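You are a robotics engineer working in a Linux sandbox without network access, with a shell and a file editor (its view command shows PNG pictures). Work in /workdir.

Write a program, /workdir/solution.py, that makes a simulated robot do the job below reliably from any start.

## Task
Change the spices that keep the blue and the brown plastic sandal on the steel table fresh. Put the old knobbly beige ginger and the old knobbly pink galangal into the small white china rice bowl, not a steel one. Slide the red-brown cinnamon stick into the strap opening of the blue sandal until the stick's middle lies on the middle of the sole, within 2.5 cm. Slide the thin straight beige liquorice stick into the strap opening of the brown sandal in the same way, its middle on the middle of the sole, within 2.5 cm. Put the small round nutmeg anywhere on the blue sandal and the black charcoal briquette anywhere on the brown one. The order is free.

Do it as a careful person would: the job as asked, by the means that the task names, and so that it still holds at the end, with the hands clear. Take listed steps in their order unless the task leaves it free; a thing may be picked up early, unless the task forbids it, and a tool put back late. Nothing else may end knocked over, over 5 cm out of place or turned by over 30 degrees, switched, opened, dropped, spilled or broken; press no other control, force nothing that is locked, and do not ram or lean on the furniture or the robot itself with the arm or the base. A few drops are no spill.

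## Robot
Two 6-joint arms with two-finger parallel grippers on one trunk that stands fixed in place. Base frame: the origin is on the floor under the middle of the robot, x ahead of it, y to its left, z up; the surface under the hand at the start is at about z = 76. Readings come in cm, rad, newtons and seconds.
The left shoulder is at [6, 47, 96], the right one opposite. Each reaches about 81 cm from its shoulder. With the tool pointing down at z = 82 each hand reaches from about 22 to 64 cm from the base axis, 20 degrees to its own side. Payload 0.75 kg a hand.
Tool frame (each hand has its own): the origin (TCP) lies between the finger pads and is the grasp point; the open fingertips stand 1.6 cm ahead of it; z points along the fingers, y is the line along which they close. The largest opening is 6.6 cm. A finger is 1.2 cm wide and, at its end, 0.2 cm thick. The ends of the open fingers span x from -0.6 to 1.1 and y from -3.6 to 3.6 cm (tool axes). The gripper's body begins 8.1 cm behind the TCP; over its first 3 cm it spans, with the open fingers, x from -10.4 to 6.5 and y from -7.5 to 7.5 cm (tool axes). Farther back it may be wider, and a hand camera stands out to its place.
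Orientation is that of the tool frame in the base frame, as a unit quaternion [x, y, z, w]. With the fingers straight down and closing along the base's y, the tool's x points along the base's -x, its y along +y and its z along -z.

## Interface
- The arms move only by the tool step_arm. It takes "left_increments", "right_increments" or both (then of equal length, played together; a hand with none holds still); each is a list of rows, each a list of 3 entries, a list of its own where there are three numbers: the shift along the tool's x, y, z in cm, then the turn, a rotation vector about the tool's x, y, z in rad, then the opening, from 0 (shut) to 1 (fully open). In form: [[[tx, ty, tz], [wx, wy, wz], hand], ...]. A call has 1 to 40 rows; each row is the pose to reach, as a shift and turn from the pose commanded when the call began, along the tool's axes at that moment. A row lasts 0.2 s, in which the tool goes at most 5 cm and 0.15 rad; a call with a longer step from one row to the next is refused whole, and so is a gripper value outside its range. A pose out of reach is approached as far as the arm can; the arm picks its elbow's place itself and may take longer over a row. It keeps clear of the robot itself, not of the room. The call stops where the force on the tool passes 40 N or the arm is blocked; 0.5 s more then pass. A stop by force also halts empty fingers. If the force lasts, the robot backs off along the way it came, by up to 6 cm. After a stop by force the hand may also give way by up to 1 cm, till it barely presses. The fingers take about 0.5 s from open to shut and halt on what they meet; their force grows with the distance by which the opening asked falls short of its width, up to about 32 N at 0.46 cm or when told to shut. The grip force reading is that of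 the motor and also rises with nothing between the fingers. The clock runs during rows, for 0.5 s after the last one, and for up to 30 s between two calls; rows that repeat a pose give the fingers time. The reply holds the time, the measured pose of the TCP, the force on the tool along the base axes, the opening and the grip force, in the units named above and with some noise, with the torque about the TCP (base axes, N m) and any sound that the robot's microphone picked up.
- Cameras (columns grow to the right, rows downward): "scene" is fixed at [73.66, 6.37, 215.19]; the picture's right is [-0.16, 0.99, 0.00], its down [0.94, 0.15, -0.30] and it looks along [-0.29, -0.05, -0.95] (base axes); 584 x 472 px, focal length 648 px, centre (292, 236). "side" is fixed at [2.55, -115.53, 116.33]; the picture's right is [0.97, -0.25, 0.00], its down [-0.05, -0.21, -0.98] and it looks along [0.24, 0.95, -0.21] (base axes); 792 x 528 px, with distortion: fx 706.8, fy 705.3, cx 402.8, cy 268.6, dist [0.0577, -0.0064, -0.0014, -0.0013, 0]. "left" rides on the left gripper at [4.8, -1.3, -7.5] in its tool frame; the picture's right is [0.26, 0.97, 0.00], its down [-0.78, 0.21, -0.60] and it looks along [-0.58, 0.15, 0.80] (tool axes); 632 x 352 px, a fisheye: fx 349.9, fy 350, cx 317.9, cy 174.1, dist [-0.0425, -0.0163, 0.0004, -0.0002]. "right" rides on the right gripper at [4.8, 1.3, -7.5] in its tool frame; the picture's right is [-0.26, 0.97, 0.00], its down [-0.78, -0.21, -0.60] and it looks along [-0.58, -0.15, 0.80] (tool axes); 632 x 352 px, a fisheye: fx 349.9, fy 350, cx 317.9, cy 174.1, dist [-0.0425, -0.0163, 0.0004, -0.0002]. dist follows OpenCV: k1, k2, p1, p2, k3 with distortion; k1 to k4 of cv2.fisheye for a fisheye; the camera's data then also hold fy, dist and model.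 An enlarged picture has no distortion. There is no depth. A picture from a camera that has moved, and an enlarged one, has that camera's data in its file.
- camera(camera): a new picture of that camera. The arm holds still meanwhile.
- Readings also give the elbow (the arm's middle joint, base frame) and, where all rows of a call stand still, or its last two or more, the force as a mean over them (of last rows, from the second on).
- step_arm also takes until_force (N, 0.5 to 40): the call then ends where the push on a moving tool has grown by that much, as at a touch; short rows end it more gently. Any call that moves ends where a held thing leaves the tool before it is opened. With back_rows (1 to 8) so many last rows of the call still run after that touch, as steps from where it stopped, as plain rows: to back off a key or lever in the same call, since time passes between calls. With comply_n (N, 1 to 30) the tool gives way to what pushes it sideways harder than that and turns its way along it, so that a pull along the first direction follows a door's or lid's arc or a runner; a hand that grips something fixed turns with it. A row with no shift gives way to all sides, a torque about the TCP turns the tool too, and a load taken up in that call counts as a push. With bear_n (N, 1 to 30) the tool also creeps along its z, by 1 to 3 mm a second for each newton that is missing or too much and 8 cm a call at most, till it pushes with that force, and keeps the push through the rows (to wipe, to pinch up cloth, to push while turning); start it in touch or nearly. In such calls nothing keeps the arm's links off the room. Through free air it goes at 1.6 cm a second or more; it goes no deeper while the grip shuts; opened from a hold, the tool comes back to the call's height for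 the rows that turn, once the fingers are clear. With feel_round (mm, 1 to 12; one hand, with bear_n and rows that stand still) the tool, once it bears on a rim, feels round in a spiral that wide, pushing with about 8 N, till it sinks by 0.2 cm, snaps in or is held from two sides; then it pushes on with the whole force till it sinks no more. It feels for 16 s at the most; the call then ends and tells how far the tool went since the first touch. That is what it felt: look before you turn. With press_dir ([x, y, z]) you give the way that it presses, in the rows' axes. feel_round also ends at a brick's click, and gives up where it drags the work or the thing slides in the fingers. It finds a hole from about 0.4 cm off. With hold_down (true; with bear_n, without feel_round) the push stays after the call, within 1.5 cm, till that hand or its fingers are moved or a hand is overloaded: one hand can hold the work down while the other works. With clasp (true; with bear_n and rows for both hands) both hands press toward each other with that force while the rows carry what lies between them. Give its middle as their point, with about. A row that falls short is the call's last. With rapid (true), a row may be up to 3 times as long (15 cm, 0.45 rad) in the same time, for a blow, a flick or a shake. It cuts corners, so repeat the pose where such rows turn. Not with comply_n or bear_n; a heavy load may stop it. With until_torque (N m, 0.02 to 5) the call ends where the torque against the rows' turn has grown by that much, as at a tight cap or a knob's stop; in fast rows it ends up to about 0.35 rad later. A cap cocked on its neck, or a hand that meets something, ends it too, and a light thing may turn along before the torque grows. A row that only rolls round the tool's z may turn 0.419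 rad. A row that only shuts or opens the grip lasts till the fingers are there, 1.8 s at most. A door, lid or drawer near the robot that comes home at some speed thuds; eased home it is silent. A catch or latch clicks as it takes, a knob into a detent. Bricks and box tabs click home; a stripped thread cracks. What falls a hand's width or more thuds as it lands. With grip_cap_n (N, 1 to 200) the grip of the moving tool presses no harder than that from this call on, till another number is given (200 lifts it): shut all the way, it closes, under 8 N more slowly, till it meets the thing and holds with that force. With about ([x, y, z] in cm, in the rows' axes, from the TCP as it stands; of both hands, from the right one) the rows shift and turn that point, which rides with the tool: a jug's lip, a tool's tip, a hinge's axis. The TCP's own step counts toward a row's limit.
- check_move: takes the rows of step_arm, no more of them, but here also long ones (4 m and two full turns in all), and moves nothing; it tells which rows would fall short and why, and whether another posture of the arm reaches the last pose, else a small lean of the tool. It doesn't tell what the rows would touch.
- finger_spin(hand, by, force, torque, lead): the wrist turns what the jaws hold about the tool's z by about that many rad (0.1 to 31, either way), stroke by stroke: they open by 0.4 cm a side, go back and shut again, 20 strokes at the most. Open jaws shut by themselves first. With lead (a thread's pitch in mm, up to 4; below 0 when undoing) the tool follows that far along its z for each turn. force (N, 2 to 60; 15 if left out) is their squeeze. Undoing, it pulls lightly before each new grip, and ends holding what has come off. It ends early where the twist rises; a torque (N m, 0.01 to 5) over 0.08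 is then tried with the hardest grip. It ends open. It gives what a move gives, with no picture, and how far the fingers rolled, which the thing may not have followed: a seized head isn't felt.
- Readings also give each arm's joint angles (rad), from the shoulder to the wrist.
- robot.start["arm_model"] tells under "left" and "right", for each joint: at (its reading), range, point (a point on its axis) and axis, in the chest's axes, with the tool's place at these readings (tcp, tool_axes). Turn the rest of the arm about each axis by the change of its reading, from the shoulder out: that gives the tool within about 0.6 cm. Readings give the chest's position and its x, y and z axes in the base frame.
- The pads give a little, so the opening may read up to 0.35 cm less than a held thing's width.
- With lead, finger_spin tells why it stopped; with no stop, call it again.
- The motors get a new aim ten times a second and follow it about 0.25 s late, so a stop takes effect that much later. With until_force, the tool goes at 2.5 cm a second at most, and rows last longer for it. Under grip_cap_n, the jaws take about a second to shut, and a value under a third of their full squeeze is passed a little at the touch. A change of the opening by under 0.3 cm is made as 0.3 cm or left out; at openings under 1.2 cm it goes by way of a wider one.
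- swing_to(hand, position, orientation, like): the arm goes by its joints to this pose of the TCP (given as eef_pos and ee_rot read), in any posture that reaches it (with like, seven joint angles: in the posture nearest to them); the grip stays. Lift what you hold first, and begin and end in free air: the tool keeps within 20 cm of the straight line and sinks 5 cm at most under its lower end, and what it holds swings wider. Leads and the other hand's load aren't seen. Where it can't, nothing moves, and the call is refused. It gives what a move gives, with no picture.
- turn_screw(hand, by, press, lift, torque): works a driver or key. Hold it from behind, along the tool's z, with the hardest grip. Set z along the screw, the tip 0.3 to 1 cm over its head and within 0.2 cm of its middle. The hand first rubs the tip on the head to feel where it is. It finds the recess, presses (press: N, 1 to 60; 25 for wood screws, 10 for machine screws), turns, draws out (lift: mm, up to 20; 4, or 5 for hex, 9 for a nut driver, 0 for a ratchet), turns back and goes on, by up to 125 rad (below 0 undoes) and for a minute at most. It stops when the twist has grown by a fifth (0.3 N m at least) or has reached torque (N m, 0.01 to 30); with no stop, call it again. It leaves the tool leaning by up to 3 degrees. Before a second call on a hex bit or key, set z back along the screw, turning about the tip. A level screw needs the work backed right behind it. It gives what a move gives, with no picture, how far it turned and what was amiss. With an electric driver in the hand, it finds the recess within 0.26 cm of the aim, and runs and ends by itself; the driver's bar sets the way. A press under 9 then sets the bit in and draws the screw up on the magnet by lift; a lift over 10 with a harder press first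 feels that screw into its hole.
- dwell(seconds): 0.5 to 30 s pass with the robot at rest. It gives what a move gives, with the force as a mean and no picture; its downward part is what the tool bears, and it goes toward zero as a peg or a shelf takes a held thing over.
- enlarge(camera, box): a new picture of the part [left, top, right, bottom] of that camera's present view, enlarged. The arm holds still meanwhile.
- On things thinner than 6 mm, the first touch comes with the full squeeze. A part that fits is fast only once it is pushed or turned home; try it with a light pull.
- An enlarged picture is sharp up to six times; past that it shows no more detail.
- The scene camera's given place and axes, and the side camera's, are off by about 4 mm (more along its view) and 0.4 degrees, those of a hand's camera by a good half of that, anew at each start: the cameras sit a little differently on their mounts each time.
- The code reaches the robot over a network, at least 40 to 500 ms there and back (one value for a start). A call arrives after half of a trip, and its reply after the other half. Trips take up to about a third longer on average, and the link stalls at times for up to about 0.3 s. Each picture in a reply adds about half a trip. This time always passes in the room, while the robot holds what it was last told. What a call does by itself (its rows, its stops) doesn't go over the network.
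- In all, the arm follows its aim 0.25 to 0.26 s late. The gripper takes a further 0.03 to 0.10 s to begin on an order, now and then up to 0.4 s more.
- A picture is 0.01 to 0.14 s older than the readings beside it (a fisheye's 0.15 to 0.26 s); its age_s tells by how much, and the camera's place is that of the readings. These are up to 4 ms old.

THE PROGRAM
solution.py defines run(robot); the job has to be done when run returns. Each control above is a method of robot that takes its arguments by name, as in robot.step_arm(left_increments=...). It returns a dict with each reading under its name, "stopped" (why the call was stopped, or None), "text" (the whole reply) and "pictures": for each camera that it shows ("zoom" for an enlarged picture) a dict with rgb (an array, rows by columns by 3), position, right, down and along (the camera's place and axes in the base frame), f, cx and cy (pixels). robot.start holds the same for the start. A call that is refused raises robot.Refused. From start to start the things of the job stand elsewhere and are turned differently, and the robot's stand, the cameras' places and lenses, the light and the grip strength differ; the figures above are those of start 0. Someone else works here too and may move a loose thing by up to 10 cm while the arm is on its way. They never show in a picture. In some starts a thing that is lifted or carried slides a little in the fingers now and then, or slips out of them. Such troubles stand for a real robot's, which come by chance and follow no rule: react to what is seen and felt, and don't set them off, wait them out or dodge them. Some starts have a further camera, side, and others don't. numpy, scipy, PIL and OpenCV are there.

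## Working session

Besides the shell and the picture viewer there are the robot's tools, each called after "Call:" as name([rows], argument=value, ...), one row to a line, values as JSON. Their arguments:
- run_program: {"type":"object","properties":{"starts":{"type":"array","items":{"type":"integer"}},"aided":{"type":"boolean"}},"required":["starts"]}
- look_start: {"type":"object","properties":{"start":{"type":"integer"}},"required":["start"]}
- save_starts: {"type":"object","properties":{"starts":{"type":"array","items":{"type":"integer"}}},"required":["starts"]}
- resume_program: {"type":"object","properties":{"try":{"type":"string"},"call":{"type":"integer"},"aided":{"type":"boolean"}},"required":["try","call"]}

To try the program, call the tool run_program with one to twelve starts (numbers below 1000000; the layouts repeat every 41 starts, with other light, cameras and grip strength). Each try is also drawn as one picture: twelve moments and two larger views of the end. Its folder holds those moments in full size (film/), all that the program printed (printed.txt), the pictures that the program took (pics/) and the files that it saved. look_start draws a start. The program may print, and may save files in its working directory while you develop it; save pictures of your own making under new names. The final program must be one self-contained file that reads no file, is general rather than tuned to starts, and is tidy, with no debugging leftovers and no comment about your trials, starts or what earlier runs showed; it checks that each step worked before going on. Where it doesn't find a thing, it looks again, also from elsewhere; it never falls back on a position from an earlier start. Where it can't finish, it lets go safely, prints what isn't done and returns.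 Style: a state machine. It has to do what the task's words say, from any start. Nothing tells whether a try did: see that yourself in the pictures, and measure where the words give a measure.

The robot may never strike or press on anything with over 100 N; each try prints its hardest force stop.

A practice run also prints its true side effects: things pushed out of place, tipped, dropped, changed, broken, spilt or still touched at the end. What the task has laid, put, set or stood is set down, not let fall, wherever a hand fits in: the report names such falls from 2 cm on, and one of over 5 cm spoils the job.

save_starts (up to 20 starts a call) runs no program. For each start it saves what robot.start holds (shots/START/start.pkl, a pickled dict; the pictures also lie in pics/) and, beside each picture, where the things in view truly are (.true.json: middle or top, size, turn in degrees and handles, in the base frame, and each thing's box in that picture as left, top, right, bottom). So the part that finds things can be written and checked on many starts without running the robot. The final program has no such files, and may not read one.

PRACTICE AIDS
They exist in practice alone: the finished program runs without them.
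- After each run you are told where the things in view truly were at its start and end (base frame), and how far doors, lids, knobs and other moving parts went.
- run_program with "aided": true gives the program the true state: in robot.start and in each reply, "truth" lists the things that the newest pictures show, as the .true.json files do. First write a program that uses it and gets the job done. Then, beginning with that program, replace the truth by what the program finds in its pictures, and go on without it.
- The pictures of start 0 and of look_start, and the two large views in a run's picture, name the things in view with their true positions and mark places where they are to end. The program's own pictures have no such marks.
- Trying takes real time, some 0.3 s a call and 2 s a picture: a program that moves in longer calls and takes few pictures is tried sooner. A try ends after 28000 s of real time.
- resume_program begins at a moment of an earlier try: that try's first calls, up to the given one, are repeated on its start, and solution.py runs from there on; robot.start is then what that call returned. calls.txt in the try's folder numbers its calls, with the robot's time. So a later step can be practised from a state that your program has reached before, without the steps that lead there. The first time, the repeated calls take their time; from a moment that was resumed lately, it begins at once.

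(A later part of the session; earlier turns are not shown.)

```bash
cd /workdir; cat src/p7_job.py
```

```text
# ------------------------------------------------------------------------------------------------
# The state machine
# ------------------------------------------------------------------------------------------------

class State(enum.Enum):
    START = enum.auto()
    SURVEY = enum.auto()
    CALIBRATE = enum.auto()
    SEARCH = enum.auto()
    CHOOSE = enum.auto()
    MAKE_REACHABLE = enum.auto()
    APPROACH = enum.auto()
    AIM = enum.auto()
    SHOVE = enum.auto()
    GRASP = enum.auto()
    CARRY = enum.auto()
    CHECK_GOAL = enum.auto()
    RELOCATE = enum.auto()
    PLACE = enum.auto()
    CONFIRM = enum.auto()
    PUT_BACK = enum.auto()
    LET_GO = enum.auto()
    WITHDRAW = enum.auto()
    FINISHED = enum.auto()


def in_place(thing, things, tolerance):
    """Whether a thing lies where the task wants it; a stick may be off by the tolerance."""
    goal = things.get(GOAL[thing.name])
    if goal is None:
        return False
    if thing.name in ROOTS:
        return in_bowl(thing, goal)
    if thing.name in STICKS:
        return norm(thing.xy - goal.xy) < tolerance and is_threaded(thing, goal)
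    return sole_gap(goal, thing.x, thing.y) < -0.8


class Job:
    """Each state is a method of the same name that does its step, checks it and names the next state."""

    TRIES, LOOKS, MISHAPS = 8, 5, 30
    TOLERANCE, AIMED_AT = 2.5, 1.7  # for the sticks: the task's, and that with a margin for the cameras
    HARD = 15.0  # the cost of a carry from which its sandal is rather drawn nearer, and later pushed back
    BEFORE = {"liquorice": ("galangal",), "brown sandal": ("galangal", "liquorice"),
              "charcoal": ("galangal", "liquorice", "brown sandal"),
              "cinnamon": ("ginger",), "blue sandal": ("ginger", "cinnamon"),
              "nutmeg": ("ginger", "cinnamon", "blue sandal")}

    def __init__(self, robot):
        self.hands = {name: Hand(robot, name) for name in ("left", "right")}
        self.eyes = Eyes(robot, self.hands)
        self.things, self.last_known, self.homes = {}, {}, {}
        self.tries, self.failed_grasps, self.stuck = Counter(), defaultdict(list), set()
        self.sought, self.looks, self.mishaps, self.calibrated, self.relocations = [], [], 0, False, 0
        self.machines = self.plan = self.name = self.hand = None

    def run(self):
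        state = State.START
        while state is not State.FINISHED:
            try:
                state = getattr(self, state.name.lower())()
            except Interrupted as reason:
                print(f"{state.name.lower()} interrupted: {reason}")
                state = self.after_mishap(state, reason)
        undone = self.undone(self.TOLERANCE)
        print("not done: " + ", ".join(undone) if undone else "all six things are in place")

    def after_mishap(self, state, reason):
        self.mishaps += 1
        if self.mishaps > self.MISHAPS and state in (State.LET_GO, State.WITHDRAW):
            return State.FINISHED
        if state in (State.APPROACH, State.GRASP):
            self.note_failed_grasp()
        if self.hand.load is not None and state is not State.PUT_BACK and not reason.is_slip:
            return State.PUT_BACK
        return State.LET_GO

    # What the states share

    @property
    def thing(self):
        return self.things[self.name]

    def undone(self, tolerance):
        """The sandals that are yet to be pushed back, and the things that are not in place."""
        sandals = [n for n in self.homes if n not in self.things or abs(self.way_home(n)) > 1.6 * tolerance]
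        return sandals + [n for n in GOAL if n not in self.things or not in_place(self.things[n], self.things, tolerance)]

    def way_home(self, name):
        """How far toward its toe a sandal would have to slide to lie where it lay before it was drawn nearer."""
        return self.things[name].to_local(self.homes[name])[0] if name in self.homes else 0.0

    def missing(self):
        return [n for n in Eyes.ORDER if n not in self.things]

    def map_machines(self):
        self.machines = Space(self.eyes.wheel[0] - TABLE_EDGE_FROM_WHEEL)
        self.machines.add_machine(PRESS, self.eyes.wheel)
        self.machines.add_machine(SHAVER, self.eyes.wheel + SHAVER_FROM_WHEEL)
        self.machines.add_machine({"boxes": [PLATFORM]}, (0, 0))

    def space(self, hand, without=None, parked=True, things=None):
        """The free space of one hand, without the thing it is to carry; the other one is parked or stays where it is."""
        space, things = copy.deepcopy(self.machines), things or self.things
        other, = (h for h in self.hands.values() if h is not hand)
        space.add_arm(other.arm, self.park_angles(other) if parked else other.q)
        for name, thing in things.items():
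            if (name != without or name in SANDALS) and not in_bowl(thing, things.get("bowl")):
                space.add_thing(thing)
        return space

    def planner(self, name, hands=None, things=None):
        hands, things = hands or self.hands.values(), things or self.things
        return Planner([h.arm for h in hands], {h.name: self.space(h, name, things=things) for h in hands}, things,
                       self.failed_grasps[name])

    def plan_shove(self, sandal, way):
        later = [self.planner(sandal.name, things=shoved(self.things, sandal, share * way)) for share in (0.5, 1)]
        return self.planner(sandal.name).shove(sandal, way, later)

    def adopt(self, plan):
        """Goes on with a plan; without one, the chosen thing waits till something else has changed."""
        if plan is None:
            self.stuck.add(self.name)
            return State.CHOOSE
        self.plan, self.hand, self.relocations = plan, self.hands[plan.arm.name], 0
        return State.APPROACH

    def note_failed_grasp(self):
        if self.plan:
            self.failed_grasps[self.name].append((self.hand.name, self.thing.xy, self.plan.grasp.route(self.thing)[1][0]))

    @staticmethod
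    def park_angles(hand):
        side = -hand.arm.sign
        return hand.arm.solve(np.array([24, 43 * side, 103.0]), turn(2, side * np.radians(60)) @ FINGERS_DOWN)[0]

    def travel(self, hand, goal, space):
        """Moves through free space, the slower the less room there is.  Tells whether there was a way."""
        opening = hand.opening if hand.load is None else hand.width
        path = Wayfinder(space, hand.arm, opening, hand.load).find(hand.q, goal)
        if path is not None:
            room = ndimage.minimum_filter1d(space.clearance(hand.arm, path, opening, hand.load), 9)
            hand.follow(path, np.clip(0.7 + 0.7 * room, 0.8, 3.5 if hand.load is None else 2.2))
        return path is not None

    def travel_to_best(self, hand, poses, merits, space):
        """Goes to the best of some poses to which there is a way, and gives its number or None."""
        merits = merits - 0.002 * merits.max(initial=0) * norm((poses - hand.q) * JOINT_SWEEP)
        return next((i for i in np.argsort(-merits)[:5] if self.travel(hand, poses[i], space)), None)

    def free_poses(self, hand, space):
        """Joint angles, drawn at random, that hold the hand in free air over the table."""
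        (low, high), height = table_area(self.eyes.wheel), travel_height(hand.load)
        x, y, z, yaw, pitch = np.random.default_rng(2).uniform(
            (low[0] - 6 if hand.load is None else low[0] + EDGE_MARGIN, low[1], height, -np.pi, -0.5),
            (*high, height + (14 if hand.load is None else 2), np.pi, 0.5), (12000, 5)).T
        q, ok = hand.arm.solve(np.column_stack([x, y, z]), turn(2, yaw) @ turn(1, pitch) @ FINGERS_DOWN)
        q = q[ok & (hand.arm.strain(q) < 0.2)]
        return q[space.clearance(hand.arm, q, FULL_OPENING, hand.load) > 3][:500]

    def park(self, hand, parked=True):
        goal = self.park_angles(hand)
        if hand.miss(goal) > 3 and not self.travel(hand, goal, self.space(hand, None, parked)):
            hand.retrace(0)
        hand.trail = [hand.reading]

    def holds(self):
        return 0.45 * self.thing.shape.width < self.hand.width < self.plan.grasp.opening - 0.15

    def descend(self, points, rots, press):
        """Follows a route from its hover to its first pose and presses on by so many cm."""
        hand = self.hand
        close = points[0] + 0.6 * (points[1] - points[0]) / norm(points[1] - points[0])
        path = hand.line(np.vstack([close, points[1:]]), rots)[::-1]
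        hand.follow(path, 0.9)
        hand.settle(path[-1])
        hand.touch_down(points[0], rots[0], press)

    def others(self):
        return {name: thing for name, thing in self.things.items() if name != self.name}

    def replan_place(self, limit=np.inf):
        """Finds a place at the goal for the grasp that the hand has.  Tells whether there is one."""
        planner = self.planner(self.name, [self.hand])
        for wide in (False, True):
            places = places_for(self.thing, self.things, wide)
            cost, place = planner.best_place(self.hand.arm, self.thing, self.plan.grasp, places, limit)
            if cost < limit:
                limit, self.plan = cost, replace(self.plan, place=place, is_stop=False)
        return np.isfinite(limit)

    # The states

    def start(self):
        """Finds the machines and takes both hands out of the scene camera's view."""
        if not self.eyes.find_machines():
            print("the machines on the table are not to be seen, so the arms stay where they are")
            return State.FINISHED
        self.map_machines()
        for hand in self.hands.values():
            self.hand = hand
            hand.align()
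            self.park(hand, parked=False)
        self.eyes.find_machines()
        self.map_machines()
        return State.SURVEY

    def survey(self):
        """Finds all things with the scene camera."""
        self.last_known.update(self.things)
        self.things = self.eyes.survey(self.things)
        if not self.calibrated:
            return State.CALIBRATE
        if self.missing() != self.sought:
            self.sought, self.looks = self.missing(), []
        return State.SEARCH if self.sought and len(self.looks) < self.LOOKS else State.CHOOSE

    def calibrate(self):
        """Shows the things to each hand's camera from two sides, to learn where that hand truly is."""
        self.calibrated = True
        marks = np.vstack([np.zeros((0, 3))] + [landmarks(thing) for thing in self.things.values()])
        for hand in self.hands.values():
            self.hand, space = hand, self.space(hand)
            poses = self.free_poses(hand, space)
            shown = self.eyes.would_show(hand, poses, marks, self.machines)
            worth, fresh = np.ones(len(marks)), np.ones(len(poses))
            for _ in range(2):
                best = self.travel_to_best(hand, poses, fresh * (shown @ worth), space)
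                if best is not None:
                    self.eyes.observe(hand, self.things, (4.5, 1.5))
                    worth *= 1 - 0.6 * shown[best]
                    fresh *= np.clip(norm(poses[:, 3:] - poses[best, 3:]), 0.2, 1)
            self.park(hand)
        return State.SURVEY

    def search(self):
        """Looks for missing things with a hand's camera, first where they were or where the scene camera is blind."""
        missing, spots = self.missing(), grid(*table_area(self.eyes.wheel), 2.5)
        spots = np.column_stack([spots, np.full(len(spots), SOLE + 1)])
        hints = [self.last_known[n] for n in missing if n in self.last_known]
        hints += [self.things[s] for s in SANDALS if s in self.things and set(missing) & set(ROOTS) - set(self.last_known)]
        worth = (1.1 - self.machines.sight_is_free(spots, self.eyes.scene_position)) * (self.machines.distance(spots) > 0)
        worth *= 1 + sum(10 * np.exp(-norm(spots[:, :2] - hint.xy) ** 2 / 200) for hint in hints)
        worth *= np.prod([1 - 0.9 * shown for shown in self.looks], 0)
        options = []
        for hand in self.hands.values():
            space = self.space(hand)
            poses = self.free_poses(hand, space)
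            options.append((hand, space, poses, self.eyes.would_show(hand, poses, spots, self.machines)))
        self.hand, space, poses, shown = max(options, key=lambda option: (option[3] @ worth).max(initial=0))
        self.looks.append(np.zeros(len(spots)))
        best = self.travel_to_best(self.hand, poses, shown @ worth, space)
        if best is not None:
            self.looks[-1] = shown[best]
            view, _ = self.eyes.observe(self.hand, self.things)
            spot = np.average(spots[:, :2], 0, shown[best] * worth + 1e-9)
            self.things.update(self.eyes.seek(view, missing, self.things, spot))
        return State.WITHDRAW

    def choose(self):
        """Plans the next carry, or the push that takes a sandal back to its place."""
        waiting = [n for n in self.undone(self.AIMED_AT) if n in self.things and GOAL.get(n, n) in self.things
                   and self.tries[n] < self.TRIES and n not in self.stuck]
        ready = [n for n in waiting if not set(self.BEFORE.get(n, ())) & set(waiting)]
        if not ready or self.mishaps > self.MISHAPS:
            return State.FINISHED
        self.name = ready[0]
        self.tries[self.name] += 1
        if self.name in SANDALS:
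            return self.adopt(self.plan_shove(self.thing, self.way_home(self.name)))
        self.plan = self.planner(self.name).plan(self.thing)
        return self.adopt(self.plan) if self.plan and self.plan.cost < self.HARD else State.MAKE_REACHABLE

    def make_reachable(self):
        """Plans to draw a sandal toward the robot, if that makes a hard carry from it or to it much easier."""
        for sandal in (self.things[n] for n in SANDALS if n in self.things and self.name in self.BEFORE[n]):
            for way in self.way_home(sandal.name) - np.sign(sandal.axis[0]) * np.array([9.5, 7.0, 4.5]):
                shove = abs(way) > 3 and self.plan_shove(sandal, way)
                after = shoved(self.things, sandal, way)
                eased = shove and self.planner(self.name, things=after).plan(after[self.name])
                if eased and (self.plan is None or eased.cost < self.plan.cost - 4):
                    self.name = sandal.name
                    return self.adopt(shove)
        return self.adopt(self.plan)

    def approach(self):
        """Takes the open hand to where it hovers before the grasp."""
        hand = self.hand
        hover = hand.line(*self.plan.grasp.route(self.thing))[-1]
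        hand.opening = self.plan.grasp.opening
        if not self.travel(hand, hover, self.space(hand, self.name)):
            self.note_failed_grasp()
            return State.WITHDRAW
        hand.settle(hover, 0.4)
        return State.AIM

    def aim(self):
        """Finds the thing with the hand's camera and makes sure that nothing has moved meanwhile."""
        view, matches = self.eyes.observe(self.hand, self.things)
        match = matches[self.name] = near(view, self.thing, self.things.values(), 2.0, pull=0.025)
        wary = self.tries[self.name] < self.TRIES - 2
        if wary and (self.eyes.changes(self.eyes.scene(), self.things, matches) or not match.found):
            if not match.found and not match.refutes:
                self.note_failed_grasp()
            return State.WITHDRAW
        if match.found:
            self.things[self.name] = match.thing
        return State.SHOVE if self.name in SANDALS else State.GRASP

    def shove(self):
        """Slides a sandal along its length by pushing on the edge of its strap."""
        hand, sandal, way = self.hand, self.thing, self.plan.way
        points, rots = self.plan.grasp.route(sandal)
        self.homes.setdefault(self.name, sandal.xy)
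        self.descend(points, rots, 0.0)
        end = points[0] + (way + np.sign(way) * self.plan.grasp.gap) * sandal.axis
        hand.follow(hand.line([points[0], end], rots), 0.5, touching=True)
        self.things = shoved(self.things, sandal, way)
        hand.follow(hand.line(*self.plan.grasp.route(self.thing)))
        self.stuck.clear()
        return State.WITHDRAW

    def grasp(self):
        """Goes down round the thing, shuts the fingers and lifts it."""
        hand, thing = self.hand, self.thing
        points, rots = self.plan.grasp.route(thing)
        self.descend(points, rots, 0.75 if self.name in STICKS else 0.0)
        hand.shut(thing.shape.squeeze)
        if not self.holds():
            self.note_failed_grasp()
            hand.open(self.plan.grasp.opening)
            hand.follow(hand.line(points, rots))
            self.things[self.name] = replace(thing, sure=False)
            return State.WITHDRAW
        hand.load, self.plan.picked_at = self.plan.grasp.load(thing), len(hand.trail) - 1
        if self.plan.is_nudge:
            hand.follow(hand.line([points[0], points[0] + 0.8 * UP], rots))
            return State.PLACE
        hand.follow(hand.line(points, rots), 0.8)
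        return State.CARRY if self.holds() else State.LET_GO

    def carry(self):
        """Takes the thing to where the hand hovers before setting it down."""
        hand = self.hand
        hover = hand.line(*self.plan.place.route(self.thing, self.plan.grasp))[-1]
        if not self.travel(hand, hover, self.space(hand, self.name)):
            self.note_failed_grasp()
            return State.PUT_BACK
        hand.settle(hover, 0.4)
        return State.CHECK_GOAL if self.holds() else State.LET_GO

    def check_goal(self):
        """Makes sure that nothing has moved meanwhile, and fits the place to the goal as the hand sees it."""
        others, goal = self.others(), self.things[GOAL[self.name]]
        (view, matches), scene = self.eyes.observe(self.hand, others), self.eyes.scene()
        if not self.relocations and (self.eyes.changes(scene, others, matches) or not (
                self.plan.is_stop or stands_still([view, scene], goal, others.values()))):
            return State.RELOCATE
        match = near(view, goal, others.values(), 1.5, 0.15, pull=0.06)
        if match.quality > 0.55 and not self.plan.is_stop:
            self.plan.place, self.things[goal.name] = self.plan.place.moved(goal, match.thing), match.thing
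        return State.PLACE

    def relocate(self):
        """Holds the thing aside, surveys the table again and finds a new place for it."""
        hand, space = self.hand, self.space(self.hand, self.name)
        self.relocations += 1
        spots = grid(self.plan.place.pos[:2] - 12, self.plan.place.pos[:2] + 12, 4)
        poses = self.free_poses(hand, space)
        hidden = self.eyes.would_hide(hand, poses, np.column_stack([spots, np.full(len(spots), SOLE)]))
        self.travel_to_best(hand, poses, 1 - hidden.mean(1), space)
        self.last_known.update(self.things)
        self.things = {**self.eyes.survey(self.things, held=self.name), self.name: self.thing}
        if GOAL[self.name] not in self.things:
            return State.PUT_BACK
        if not self.replan_place():
            planner = self.planner(self.name, [hand])
            cost, stop = planner.best_place(hand.arm, self.thing, self.plan.grasp, planner.stops(self.thing))
            if not np.isfinite(cost):
                return State.PUT_BACK
            self.plan = replace(self.plan, place=stop, is_stop=True)
        return State.CARRY

    def place(self):
        """Sets the thing down, or slides it in, lets go and leaves."""
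        hand, thing, place = self.hand, self.thing, self.plan.place
        points, rots = place.route(thing, self.plan.grasp)
        steps = 2 if self.plan.is_nudge else len(points)
        self.descend(points[:steps], rots[:steps], 0.0 if self.name in ROOTS and not self.plan.is_stop else 0.75)
        hand.open(max(release_opening(thing), hand.width + 1.2))
        hand.load = None
        self.things[self.name] = place.expected(thing, self.others().values())
        hand.follow(hand.line(points, rots), 0.8)
        return State.CONFIRM

    def confirm(self):
        """Looks with the hand's camera whether the thing lies where it was set down."""
        match = near(self.eyes.from_hand(self.hand), self.thing, self.things.values(), 2.5, np.pi / 2)
        if match.is_clear:
            self.things[self.name] = match.thing
        self.stuck.clear()
        return State.WITHDRAW

    def put_back(self):
        """Takes the thing back, the way it came, to where it was picked up."""
        self.hand.retrace(self.plan.picked_at)
        return State.LET_GO

    def let_go(self):
        """Opens the hand after a step that failed; what it held has to be found anew."""
        hand = self.hand
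        if hand.load is not None:
            x, y, _ = hand.pose[0]
            self.things[self.name], hand.load = replace(self.thing, x=x, y=y, sure=False), None
        hand.open(max(hand.width + 1.5, 3.0) if hand.opening == 0 else hand.opening)
        return State.WITHDRAW

    def withdraw(self):
        """Takes the hand out of the scene camera's view."""
        self.park(self.hand)
        self.hand.align()
        return State.SURVEY


def run(robot):
    Job(robot).run()
```

```bash
cd /workdir; cat src/p3_plan.py
```

```text
# ------------------------------------------------------------------------------------------------
# Grasps and places
# ------------------------------------------------------------------------------------------------

class Batch:
    """A dataclass of arrays with one row for each candidate."""

    def take(self, index):
        return replace(self, **{k: v[index] for k, v in vars(self).items() if isinstance(v, np.ndarray)})


@dataclass
class Grasps(Batch):
    """Tool poses in the frame of the thing as it lies in the hand.

    On the table that frame is the thing's own, turned by `spin`; the shutting fingers turn it further
    by `skew` about `anchor`.  `way_out` leads from the grasp to where the hand hovers."""
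    spin: np.ndarray
    skew: np.ndarray
    anchor: np.ndarray
    pos: np.ndarray
    rot: np.ndarray
    way_out: np.ndarray
    opening: np.ndarray
    cost: np.ndarray

    def route(self, thing):
        """TCP points (..., 3, 3) and tool axes from the grasp on this thing out to the hover."""
        heading = turn(2, thing.yaw + self.spin + self.skew)
        pos = thing.centre + apply(turn(2, thing.yaw + self.spin), self.anchor) + apply(heading, self.pos - self.anchor)
        points = pos[..., None, :] + apply(heading[..., None, :, :], self.way_out)
        return points, np.broadcast_to((heading @ self.rot)[..., None, :, :], points.shape + (3,))

    def load(self, thing):
        """The thing's spheres in the tool frame, for a single grasp."""
        balls = thing.balls()
        return np.column_stack([(balls[:, :3] - self.pos) @ self.rot, balls[:, 3]])


@dataclass
class Places(Batch):
    """Poses in which a thing may be let go: its middle, its axes and the height of what bears it.

    A stick comes in along `slide`, from where its nose is still clear of the strap.  To let the hand
    lean less or more, its nose may be raised by the angles `nose_up` at the slide's end and start."""
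    pos: np.ndarray
    rot: np.ndarray
    cost: np.ndarray
    floor: float
    slide: np.ndarray = None
    nose_up: np.ndarray = None

    def moved(self, before, after):
        """A single place, carried along with its goal from one pose to another."""
        rot = turn(2, wrap(after.yaw - before.yaw))
        pos = np.append(after.xy, 0) + rot @ (self.pos - np.append(before.xy, 0))
        return replace(self, pos=pos, rot=rot @ self.rot, slide=None if self.slide is None else rot @ self.slide)

    def expected(self, thing, others):
        """The thing as it should lie after being let go at a single place."""
        thing = replace(thing, x=self.pos[0], y=self.pos[1], yaw=np.arctan2(self.rot[1, 0], self.rot[0, 0]), sure=False)
        return replace(thing, floor=floor_under(thing, others))

    def route(self, thing, grasp):
        """TCP points and tool axes from the place out to the hover, for a single grasp."""
        pos, rot = self.held(thing, grasp, 0 if self.slide is None else self.nose_up[..., 0])
        if self.slide is None:
            points = pos[..., None, :] + way_out(rot, 2.5 if thing.name in ROOTS else 0.8 if thing.name in STICKS else 1.5)
            return points, np.broadcast_to(rot[..., None, :, :], points.shape + (3,))
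        start, start_rot = self.held(thing, grasp, self.nose_up[..., 1])
        start = start - self.slide
        return (np.stack([pos, pos + 0.6 * UP, start + 0.8 * UP, start + 4.5 * UP], -2),
                np.stack([rot, rot, start_rot, start_rot], -3))

    def held(self, thing, grasp, nose_up):
        """The tool's pose with the thing at its place, tipped about the grip, neither sinking into the floor."""
        across = np.cross(self.rot[..., 0], UP)
        tipped = Rotation.from_rotvec(across * np.asarray(nose_up)[..., None]).as_matrix() @ self.rot
        pos, rot = self.pos + apply(self.rot, grasp.anchor) + apply(tipped, grasp.pos - grasp.anchor), tipped @ grasp.rot
        dip = thing.shape.length / 2 * np.abs(np.sin(nose_up)) + grasp.anchor[0] * np.sin(nose_up)
        sunk = self.floor + tip_depth(rot, release_opening(thing)) - 0.25 - pos[..., 2]
        return pos + np.maximum(sunk, dip)[..., None] * UP, rot


@dataclass
class Shoves(Batch):
    """Tool poses, in a sandal's frame, with the fingers a gap before the edge of the strap on which they will push."""
    pos: np.ndarray
    rot: np.ndarray
    opening: np.ndarray
    gap: np.ndarray
    cost: np.ndarray

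    def route(self, sandal):
        """TCP points and tool axes from before the strap out to the hover."""
        heading = turn(2, sandal.yaw)
        rot = heading @ self.rot
        points = (np.append(sandal.xy, SOLE) + apply(heading, self.pos))[..., None, :] + way_out(rot, 1.5)
        return points, np.broadcast_to(rot[..., None, :, :], points.shape + (3,))


def way_out(rot, lift, level=0.0):
    """Offsets of the TCP: none, up by lift, then back along the tool (or level, as that goes to 1)."""
    back = -rot[..., 2] * (1 - np.multiply.outer(level, 0.8 * UP))
    up = np.broadcast_to(np.multiply.outer(lift, UP), back.shape)
    return np.stack([0 * up, up, up + 4.5 * back / norm(back)[..., None]], -2)


def tip_depth(rot, opening):
    """How far the lowest corner of the finger tips lies under the TCP."""
    down = -rot[..., 2, :]
    return (down[..., 0] * FINGER_MIDDLE + 0.6 * np.abs(down[..., 0]) + down[..., 2] * FINGER_TIP
            + (opening / 2 + 0.2) * np.abs(down[..., 1]))


def release_opening(thing):
    return min(thing.shape.width + (2.2 if thing.name in ROOTS else 1.5), FULL_OPENING)


def sample(wide, count, *ranges):
    """Values for some parameters, each given as (usual values, widest range or list of values)."""
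    if not wide:
        return combinations(*[usual for usual, _ in ranges])
    rng = np.random.default_rng(1)
    return np.array([rng.choice(span, count) if isinstance(span, list) else rng.uniform(*span, count)
                     for _, span in ranges], float)


def grasps_for(thing, wide):
    """The usual grasps of a thing, or a wide choice for tight spots."""
    s, rad, count = thing.shape, np.radians, 40000
    none, half_turns = ((0,), [0]), ((0, 180), [0, 180])
    any_turn, openings = (range(0, 360, 15), (0, 360)), (s.openings, (s.openings[1] - 0.4, FULL_OPENING))
    if thing.name in STICKS:
        end = -s.length / 2
        ranges = (half_turns, none, half_turns, (range(-50, 51, 10), list(range(-50, 51, 4))), ((0, -8, 8), [0, -8, 8]),
                  (s.openings, list(s.openings)), ((end + 1.3,), [end + 1.3, end + 1.0]), none)
        depth, gap, least_bite, count = 1.25, 0.0, 0.18, 3000
    elif thing.upright:
        ranges = (any_turn, none, none, (range(-70, 71, 10), (-88, 88)), ((0,), (-12, 12)),
                  openings, none, ((2.6,), (0, 3)))
        depth, gap, least_bite = 0.3, 0.0, -np.inf
    elif thing.name == "nutmeg":
        ranges = (any_turn, none, none, (range(-40, 41, 10), (-55, 55)), ((0, -8, 8), (-15, 15)),
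                  (s.openings, (3.2, 4.8)), none, none)
        depth, gap, least_bite = 0.7, 0.1, 0.3
    else:
        ranges = (half_turns, ((0, -12, 12, -24, 24), (-48, 48)), none, (range(-60, 61, 10), (-72, 72)),
                  ((0, -8, 8), (-18, 18)), openings, ((0,), (1.2 - s.length / 2, s.length / 2 - 1.2)), none)
        depth, gap, least_bite = 0.7, 0.15, 0.3
    spin, skew, flip, pitch, roll, opening, along, height, low = sample(wide, count, *ranges, ((0,), [0, 0, 1]))
    spin, skew, flip, pitch, roll = rad([spin, skew, flip, pitch, roll])
    anchor = np.stack([along, 0 * along, height], 1)
    rot = turn(0, roll) @ turn(1, pitch) @ FINGERS_DOWN @ turn(2, flip)
    pos = anchor - apply(rot, (FINGER_MIDDLE, 0, depth))
    sunk = gap + tip_depth(rot, opening) - pos[:, 2] - s.height / 2
    pos += ((sunk if thing.name in STICKS else np.maximum(sunk, 0)) / np.cos(roll))[:, None] * turn(0, roll)[..., 2]
    flat = turn(0, -roll)
    bite = tip_depth(flat @ rot, 0 * opening) - apply(flat, pos)[:, 2]
    pads = np.array([(FINGER_MIDDLE + side * (0.6 + 0.36 * back), y, FINGER_TIP - back)
                     for side in (-1, 0, 1) for y in (-0.5, 0.5) for back in (0, 1, 2, 3)])
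    pads = pads * np.stack([np.ones_like(opening), opening, np.ones_like(opening)], 1)[:, None]
    pads = anchor[:, None] + apply(turn(2, skew)[:, None], (pos - anchor)[:, None] + apply(rot[:, None], pads))
    balls = thing.balls()
    play = segment_distance(np.moveaxis(pads, -1, 0), balls[0, :3], balls[-1, :3]).min(1) - balls[0, 3]
    cost = 1.2 * pitch ** 2 + 20 * roll ** 2 + 4 * skew ** 2 + 0.3 * (flip > 0) + 0.3 * low
    cost += 2.5 * np.maximum(min(1.4, (s.openings[0] - 2 * balls[0, 3]) / 2) - play, 0) ** 2
    cost += 0.6 * np.maximum(s.openings[0] - opening, 0) / (s.openings[0] - s.openings[1])
    if thing.name in STICKS:
        cost += 2 * (1.3 - s.length / 2 - along)
    elif thing.upright:
        cost += 0.5 * np.abs(wrap(spin, np.pi / 3)) + 0.3 * np.abs(height - 2.6)
    else:
        cost += 0.5 * along ** 2 + 0.5 * wrap(spin, np.pi) ** 2
    grasps = Grasps(spin, skew, anchor, pos, rot, way_out(rot, 1.5 - low, low), opening, cost)
    return grasps.take((bite >= least_bite) & (play > 0.25))


def places_for(thing, things, wide):
    """The poses that put a thing where the task wants it."""
    s, goal, rad = thing.shape, things[GOAL[thing.name]], np.radians
    if thing.name in ROOTS:
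        yaw, roll, pitch = rad(combinations(range(0, 360, 15), (0, -20, 20), (0, -15, 15)))
        others = [things[n] for n in ROOTS if n != thing.name and n in things and in_bowl(things[n], goal)]
        height = TABLE + (4.7 if others else 3.0) + 2.5 * np.abs(pitch)
        pos = np.column_stack([np.tile(goal.xy, (len(yaw), 1)), height])
        return Places(pos, turn(2, yaw) @ turn(0, roll) @ turn(1, pitch), 3 * roll ** 2 + 10 * pitch ** 2, TABLE)
    if thing.name in STICKS:
        along, yaw, roll, last, first, gap = sample(
            wide, 8000, ((0, -0.6), (-1.3, 0)), ((0, -10, 10), (-24, 24)), (range(-36, 37, 12), (-56, 56)),
            ((0,), (-2, 13)), ((0,), (-20, 11)), ((1.6,), (0.7, 1.6)))
        yaw, roll, last, first = rad([yaw, roll, last, first])
        pos = np.append(goal.xy, SOLE + s.height / 2) + along[:, None] * goal.axis
        rot, cost = turn(2, goal.yaw + yaw) @ turn(0, roll), 1.6 * along ** 2 + 14 * yaw ** 2 + 4 * roll ** 2
        if is_threaded(thing, goal):
            return Places(pos, rot, cost, SOLE)
        slide = (along + s.length / 2 - STRAP_FROM + gap)[:, None] * goal.axis
        cost += 14 * last ** 2 + np.where(first > 0, 20, 8) * first ** 2 + (1.6 - gap) ** 2
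        return Places(pos, rot, cost, SOLE, slide, np.column_stack([last, first]))
    spots = [(-8.4, 0, 0), (-7.4, 0, 0.4), (-9.4, 0, 1.0), (9.8, 0, 2.0 if thing.name == "charcoal" else 1.0)]
    if thing.name == "nutmeg":
        spots += [(-6.2, 0, 0.6), (-4, 2.2, 1.5), (-4, -2.2, 1.5)]
    spots = [(*spot, rad(a)) for spot in spots for a in range(0, 360, 5 if wide else 15)]
    along, across, cost, yaw = np.array(spots).T
    pos = np.array([(*goal.to_world(a, b), SOLE + s.height / 2) for a, b in zip(along, across)])
    return Places(pos, turn(2, yaw), cost, SOLE)


def shoves_for(way):
    """The poses from which a sandal is slid so far toward its toe.  Open fingers side by side keep it straight."""
    sign, (edge, top) = np.sign(way), (STRAP_FROM, STRAP_HEIGHT) if way > 0 else (STRAP_TO, 0.8 * STRAP_HEIGHT)
    spin, pitch, opening, height, gap = combinations(range(0, 360, 10), range(-56, 57, 4), (1.3, 4.0), (1.0, 1.7, 2.3),
                                                     (1.1, 1.8, 2.5))
    rot = turn(2, np.radians(spin)) @ turn(1, np.radians(pitch)) @ FINGERS_DOWN
    back = (top - height - tip_depth(rot, opening)) / -rot[:, 2, 2]  # how far behind the TCP the edge meets the fingers
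    girth = (1.1 + 0.36 * back) * np.abs(rot[:, 0, 0]) + (opening / 2 + 0.9 + 0.35 * back) * np.abs(rot[:, 0, 1])
    pos = np.outer(edge - sign * (girth + gap), (1, 0, 0)) + top * UP + back[:, None] * rot[..., 2]
    cost = 6 * np.maximum(-sign * rot[:, 0, 2], 0) ** 2 + 1.5 * (opening < 2) + 0.5 * height ** 2
    return Shoves(pos - FINGER_MIDDLE * rot[..., 0], rot, opening, gap, cost).take((opening < 2) | (spin % 180 == 0))


def shoved(things, sandal, way):
    """All things as they should lie once a sandal, with what is on it, has slid so far toward its toe."""
    dx, dy, _ = way * sandal.axis
    return {name: replace(t, x=t.x + dx, y=t.y + dy, sure=False) if name == sandal.name or bearer_of(t, [sandal]) else t
            for name, t in things.items()}


def in_bowl(thing, bowl):
    return bowl is not None and thing.name in ROOTS and norm(thing.xy - bowl.xy) < 3.6


def is_threaded(thing, sandal):
    """Whether a thing is a stick that lies on the sole with one end under the strap."""
    if thing.name not in STICKS:
        return False
    along, across = sandal.to_local(thing.xy)
    half = thing.shape.length / 2 * abs(thing.axis @ sandal.axis)
    return abs(across) < 3.5 and along - half < STRAP_FROM < along + half


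def bearer_of(thing, things):
    """The bowl or the sandal on which a small thing lies, or None."""
    for other in things if thing.name in GOAL else ():
        if other.name == "bowl" and in_bowl(thing, other) or other.name in SANDALS and sole_gap(other, thing.x, thing.y) < 0:
            return other
    return None


def floor_under(thing, things):
    """The height of what bears a thing at this spot: the bowl, a sole or the table."""
    bearer = bearer_of(thing, things)
    return TABLE if bearer is None else TABLE + 1.3 if bearer.name == "bowl" else SOLE


@dataclass
class Plan:
    """One carry: which arm takes the thing how, and where it lets go; or one shove of a sandal."""
    arm: Arm
    grasp: Grasps | Shoves
    place: Places
    cost: float
    is_stop: bool = False  # the place is on the table, on the way to the goal
    is_nudge: bool = False  # the thing is under the strap and is only slid further
    picked_at: int = 0  # the grasp's entry in the hand's trail
    way: float = 0.0  # how far a sandal is shoved toward its toe


class Planner:
    """Chooses arm, grasp and place for a thing, with a stop on the table where one carry will not do."""

    STOP_COST, EASY = 4.0, 3.5

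    def __init__(self, arms, spaces, things, failed=()):
        self.arms, self.spaces, self.things, self.failed = arms, spaces, things, failed
        self.front = next(iter(spaces.values())).table_edge + EDGE_MARGIN

    def reluctance(self, arm, thing, rots):
        """A cost for grasps like those that have failed on the thing where it lies."""
        return sum(2.5 * np.exp(-((rots - rot) ** 2).sum((1, 2)) / 0.5) for name, xy, rot in self.failed
                   if name == arm.name and norm(xy - thing.xy) < 3)

    def route_cost(self, arm, route, opening, floor, cost, limit, load=None, loaded_from=0):
        """Adds the cost of each route to `cost`; infinite where out of reach, not free or over the limit."""
        q, ok = arm.solve(*route)
        cost = cost + arm.strain(q).max(1) + 0.4 * np.maximum(self.front - 3 - route[0][:, -1, 0], 0)
        alive = np.flatnonzero(ok.all(1) & (np.abs(np.diff(q, axis=1)).max((1, 2)) < 0.7) & (cost < limit))
        room, opening = np.full(len(q), np.inf), np.broadcast_to(opening, len(q))
        for i in range(q.shape[1]):
            if len(alive):
                room[alive] = np.minimum(room[alive], self.spaces[arm.name].clearance(
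                    arm, q[alive, i], opening[alive], load if i >= loaded_from else None, floor))
                alive = alive[room[alive] > 0]
        out = np.full(len(q), np.inf)
        out[alive] = cost[alive] + 1.6 * np.maximum(1.8 - room[alive], 0) ** 2
        return out

    def best_place(self, arm, thing, grasp, places, limit=np.inf):
        """Cost and pose of the best of these places for one grasp."""
        places = places.take(places.cost < limit)
        if not len(places.cost):
            return np.inf, None
        route = places.route(thing, grasp)
        tilt = 0.5 * (1 + route[1][:, 0, 2, 2])
        loaded_from = 2 if thing.name in ROOTS else 3 if thing.name in STICKS and places.floor == SOLE else 0
        cost = self.route_cost(arm, route, release_opening(thing), places.floor, places.cost + tilt, limit,
                               grasp.load(thing), loaded_from)
        index = int(np.argmin(cost))
        return cost[index], places.take(index)

    def direct(self, thing, places, wide, limit=np.inf):
        """The cheapest single carry under the limit, or None."""
        best, grasps = None, grasps_for(thing, wide)
        for arm in self.arms:
            if norm(places.pos[:, :2] - arm.shoulder[:2]).min() > arm.upper + arm.fore + arm.hand:
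                continue
            route = grasps.route(thing)
            costs = self.route_cost(arm, route, grasps.opening, thing.floor,
                                    grasps.cost + self.reluctance(arm, thing, route[1][:, 0]), limit)
            tried = []
            for index in np.argsort(costs):
                grasp = grasps.take(index)
                if costs[index] >= limit or len(tried) > 80:
                    break
                key = np.append(grasp.rot[2], 0.1 * grasp.anchor)
                if any(norm(key - other) < 0.025 for other in tried):
                    continue
                tried.append(key)
                cost, place = self.best_place(arm, thing, grasp, places, limit - costs[index])
                if costs[index] + cost < limit:
                    limit = costs[index] + cost
                    best = Plan(arm, grasp, place, limit)
        return best

    def to_goal(self, thing, limit=np.inf):
        best = self.direct(thing, places_for(thing, self.things, False), False, limit)
        if best is None or best.cost > self.EASY:
            best = self.direct(thing, places_for(thing, self.things, True), True,
                               best.cost if best else limit) or best
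        return best

    def free_spots(self, thing):
        """Points of bare table, the roomiest and those nearest to both shoulders first."""
        x, y = combinations(np.arange(self.front - 1, 56, 1.5), np.arange(-30, 31, 1.5))
        points = np.column_stack([x, y, np.full(len(x), TABLE + 1.5)])
        room = np.min([np.minimum(s.distance(points), s.sole_distance(points)) for s in self.spaces.values()], 0)
        far = np.max([norm(points - arm.shoulder) for arm in self.arms], 0)
        cost = np.where(room > 4.0, np.maximum(7 - room, 0) ** 2 + 0.5 * np.maximum(far - 58, 0), np.inf)
        spots = []
        for index in np.argsort(cost):
            if np.isfinite(cost[index]) and all(norm(points[index, :2] - s) > 5 for s in spots):
                spots.append(points[index, :2])
        return [s for s in spots if norm(s - thing.xy) > 3][:4]

    def stops(self, thing):
        """Places on the table, each costed with the carry from there to the goal."""
        rows = []
        for spot in self.free_spots(thing):
            for yaw in np.radians((0, 45, 90, 135) if thing.shape.length > 5 else (0,)):
                stop = replace(thing, x=spot[0], y=spot[1], yaw=yaw, floor=TABLE)
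                onward = self.direct(stop, places_for(stop, self.things, False), False)
                if onward is None and yaw == 0:
                    onward = self.to_goal(stop)
                if onward:
                    turns = np.radians(np.arange(0, 360, 180 if thing.shape.length > 5 else 15))
                    rows += [(*stop.centre, yaw + t, onward.cost + self.STOP_COST) for t in turns]
        rows = np.array(rows).reshape(-1, 5)
        return Places(rows[:, :3], turn(2, rows[:, 3]), rows[:, 4], TABLE)

    def has_room_to_slide(self, sandal, way):
        """Whether the sandal's leading end stays on bare table."""
        end = HALF_SOLE[HALF_SOLE[:, 0] * np.sign(way) > 10.5]
        x, y = np.transpose([sandal.to_world(along + step, side * across) for along, across in end
                             for side in (-1, 0, 1) for step in np.linspace(np.sign(way), way, 8)])
        points = np.column_stack([x, y, np.full(len(x), TABLE + 0.5)])
        return all(space.distance(points).min() > 0 and x.min() > space.table_edge + 1
                   and all(sole_gap(s, x, y).min() > 0 for s in space.sandals if s.name != sandal.name)
                   for space in self.spaces.values())

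    def shove(self, sandal, way, later):
        """The best plan to slide a sandal so far toward its toe, or None; `later` are planners for points on its way."""
        shoves, plans = shoves_for(way), []
        for arm in self.arms if self.has_room_to_slide(sandal, way) else ():
            cost = shoves.cost + self.reluctance(arm, sandal, shoves.route(sandal)[1][:, 0])
            for planner in (self, *later):
                cost = planner.route_cost(arm, shoves.route(planner.things[sandal.name]), shoves.opening, SOLE, cost, np.inf)
            if np.isfinite(cost.min()):
                plans.append(Plan(arm, shoves.take(np.argmin(cost)), None, cost.min(), way=way))
        return min(plans, key=lambda plan: plan.cost, default=None)

    def plan(self, thing):
        best = self.to_goal(thing)
        if is_threaded(thing, self.things[GOAL[thing.name]]):
            return best and replace(best, is_nudge=True)
        if best is None or best.cost > self.STOP_COST + 1:
            stops = self.stops(thing)
            for wide in (False, True):
                if len(stops.cost) and (best is None or best.cost > self.STOP_COST + wide * self.EASY):
                    first = self.direct(thing, stops, wide, best.cost if best else np.inf)
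                    best = replace(first, is_stop=True) if first else best
        return best
```

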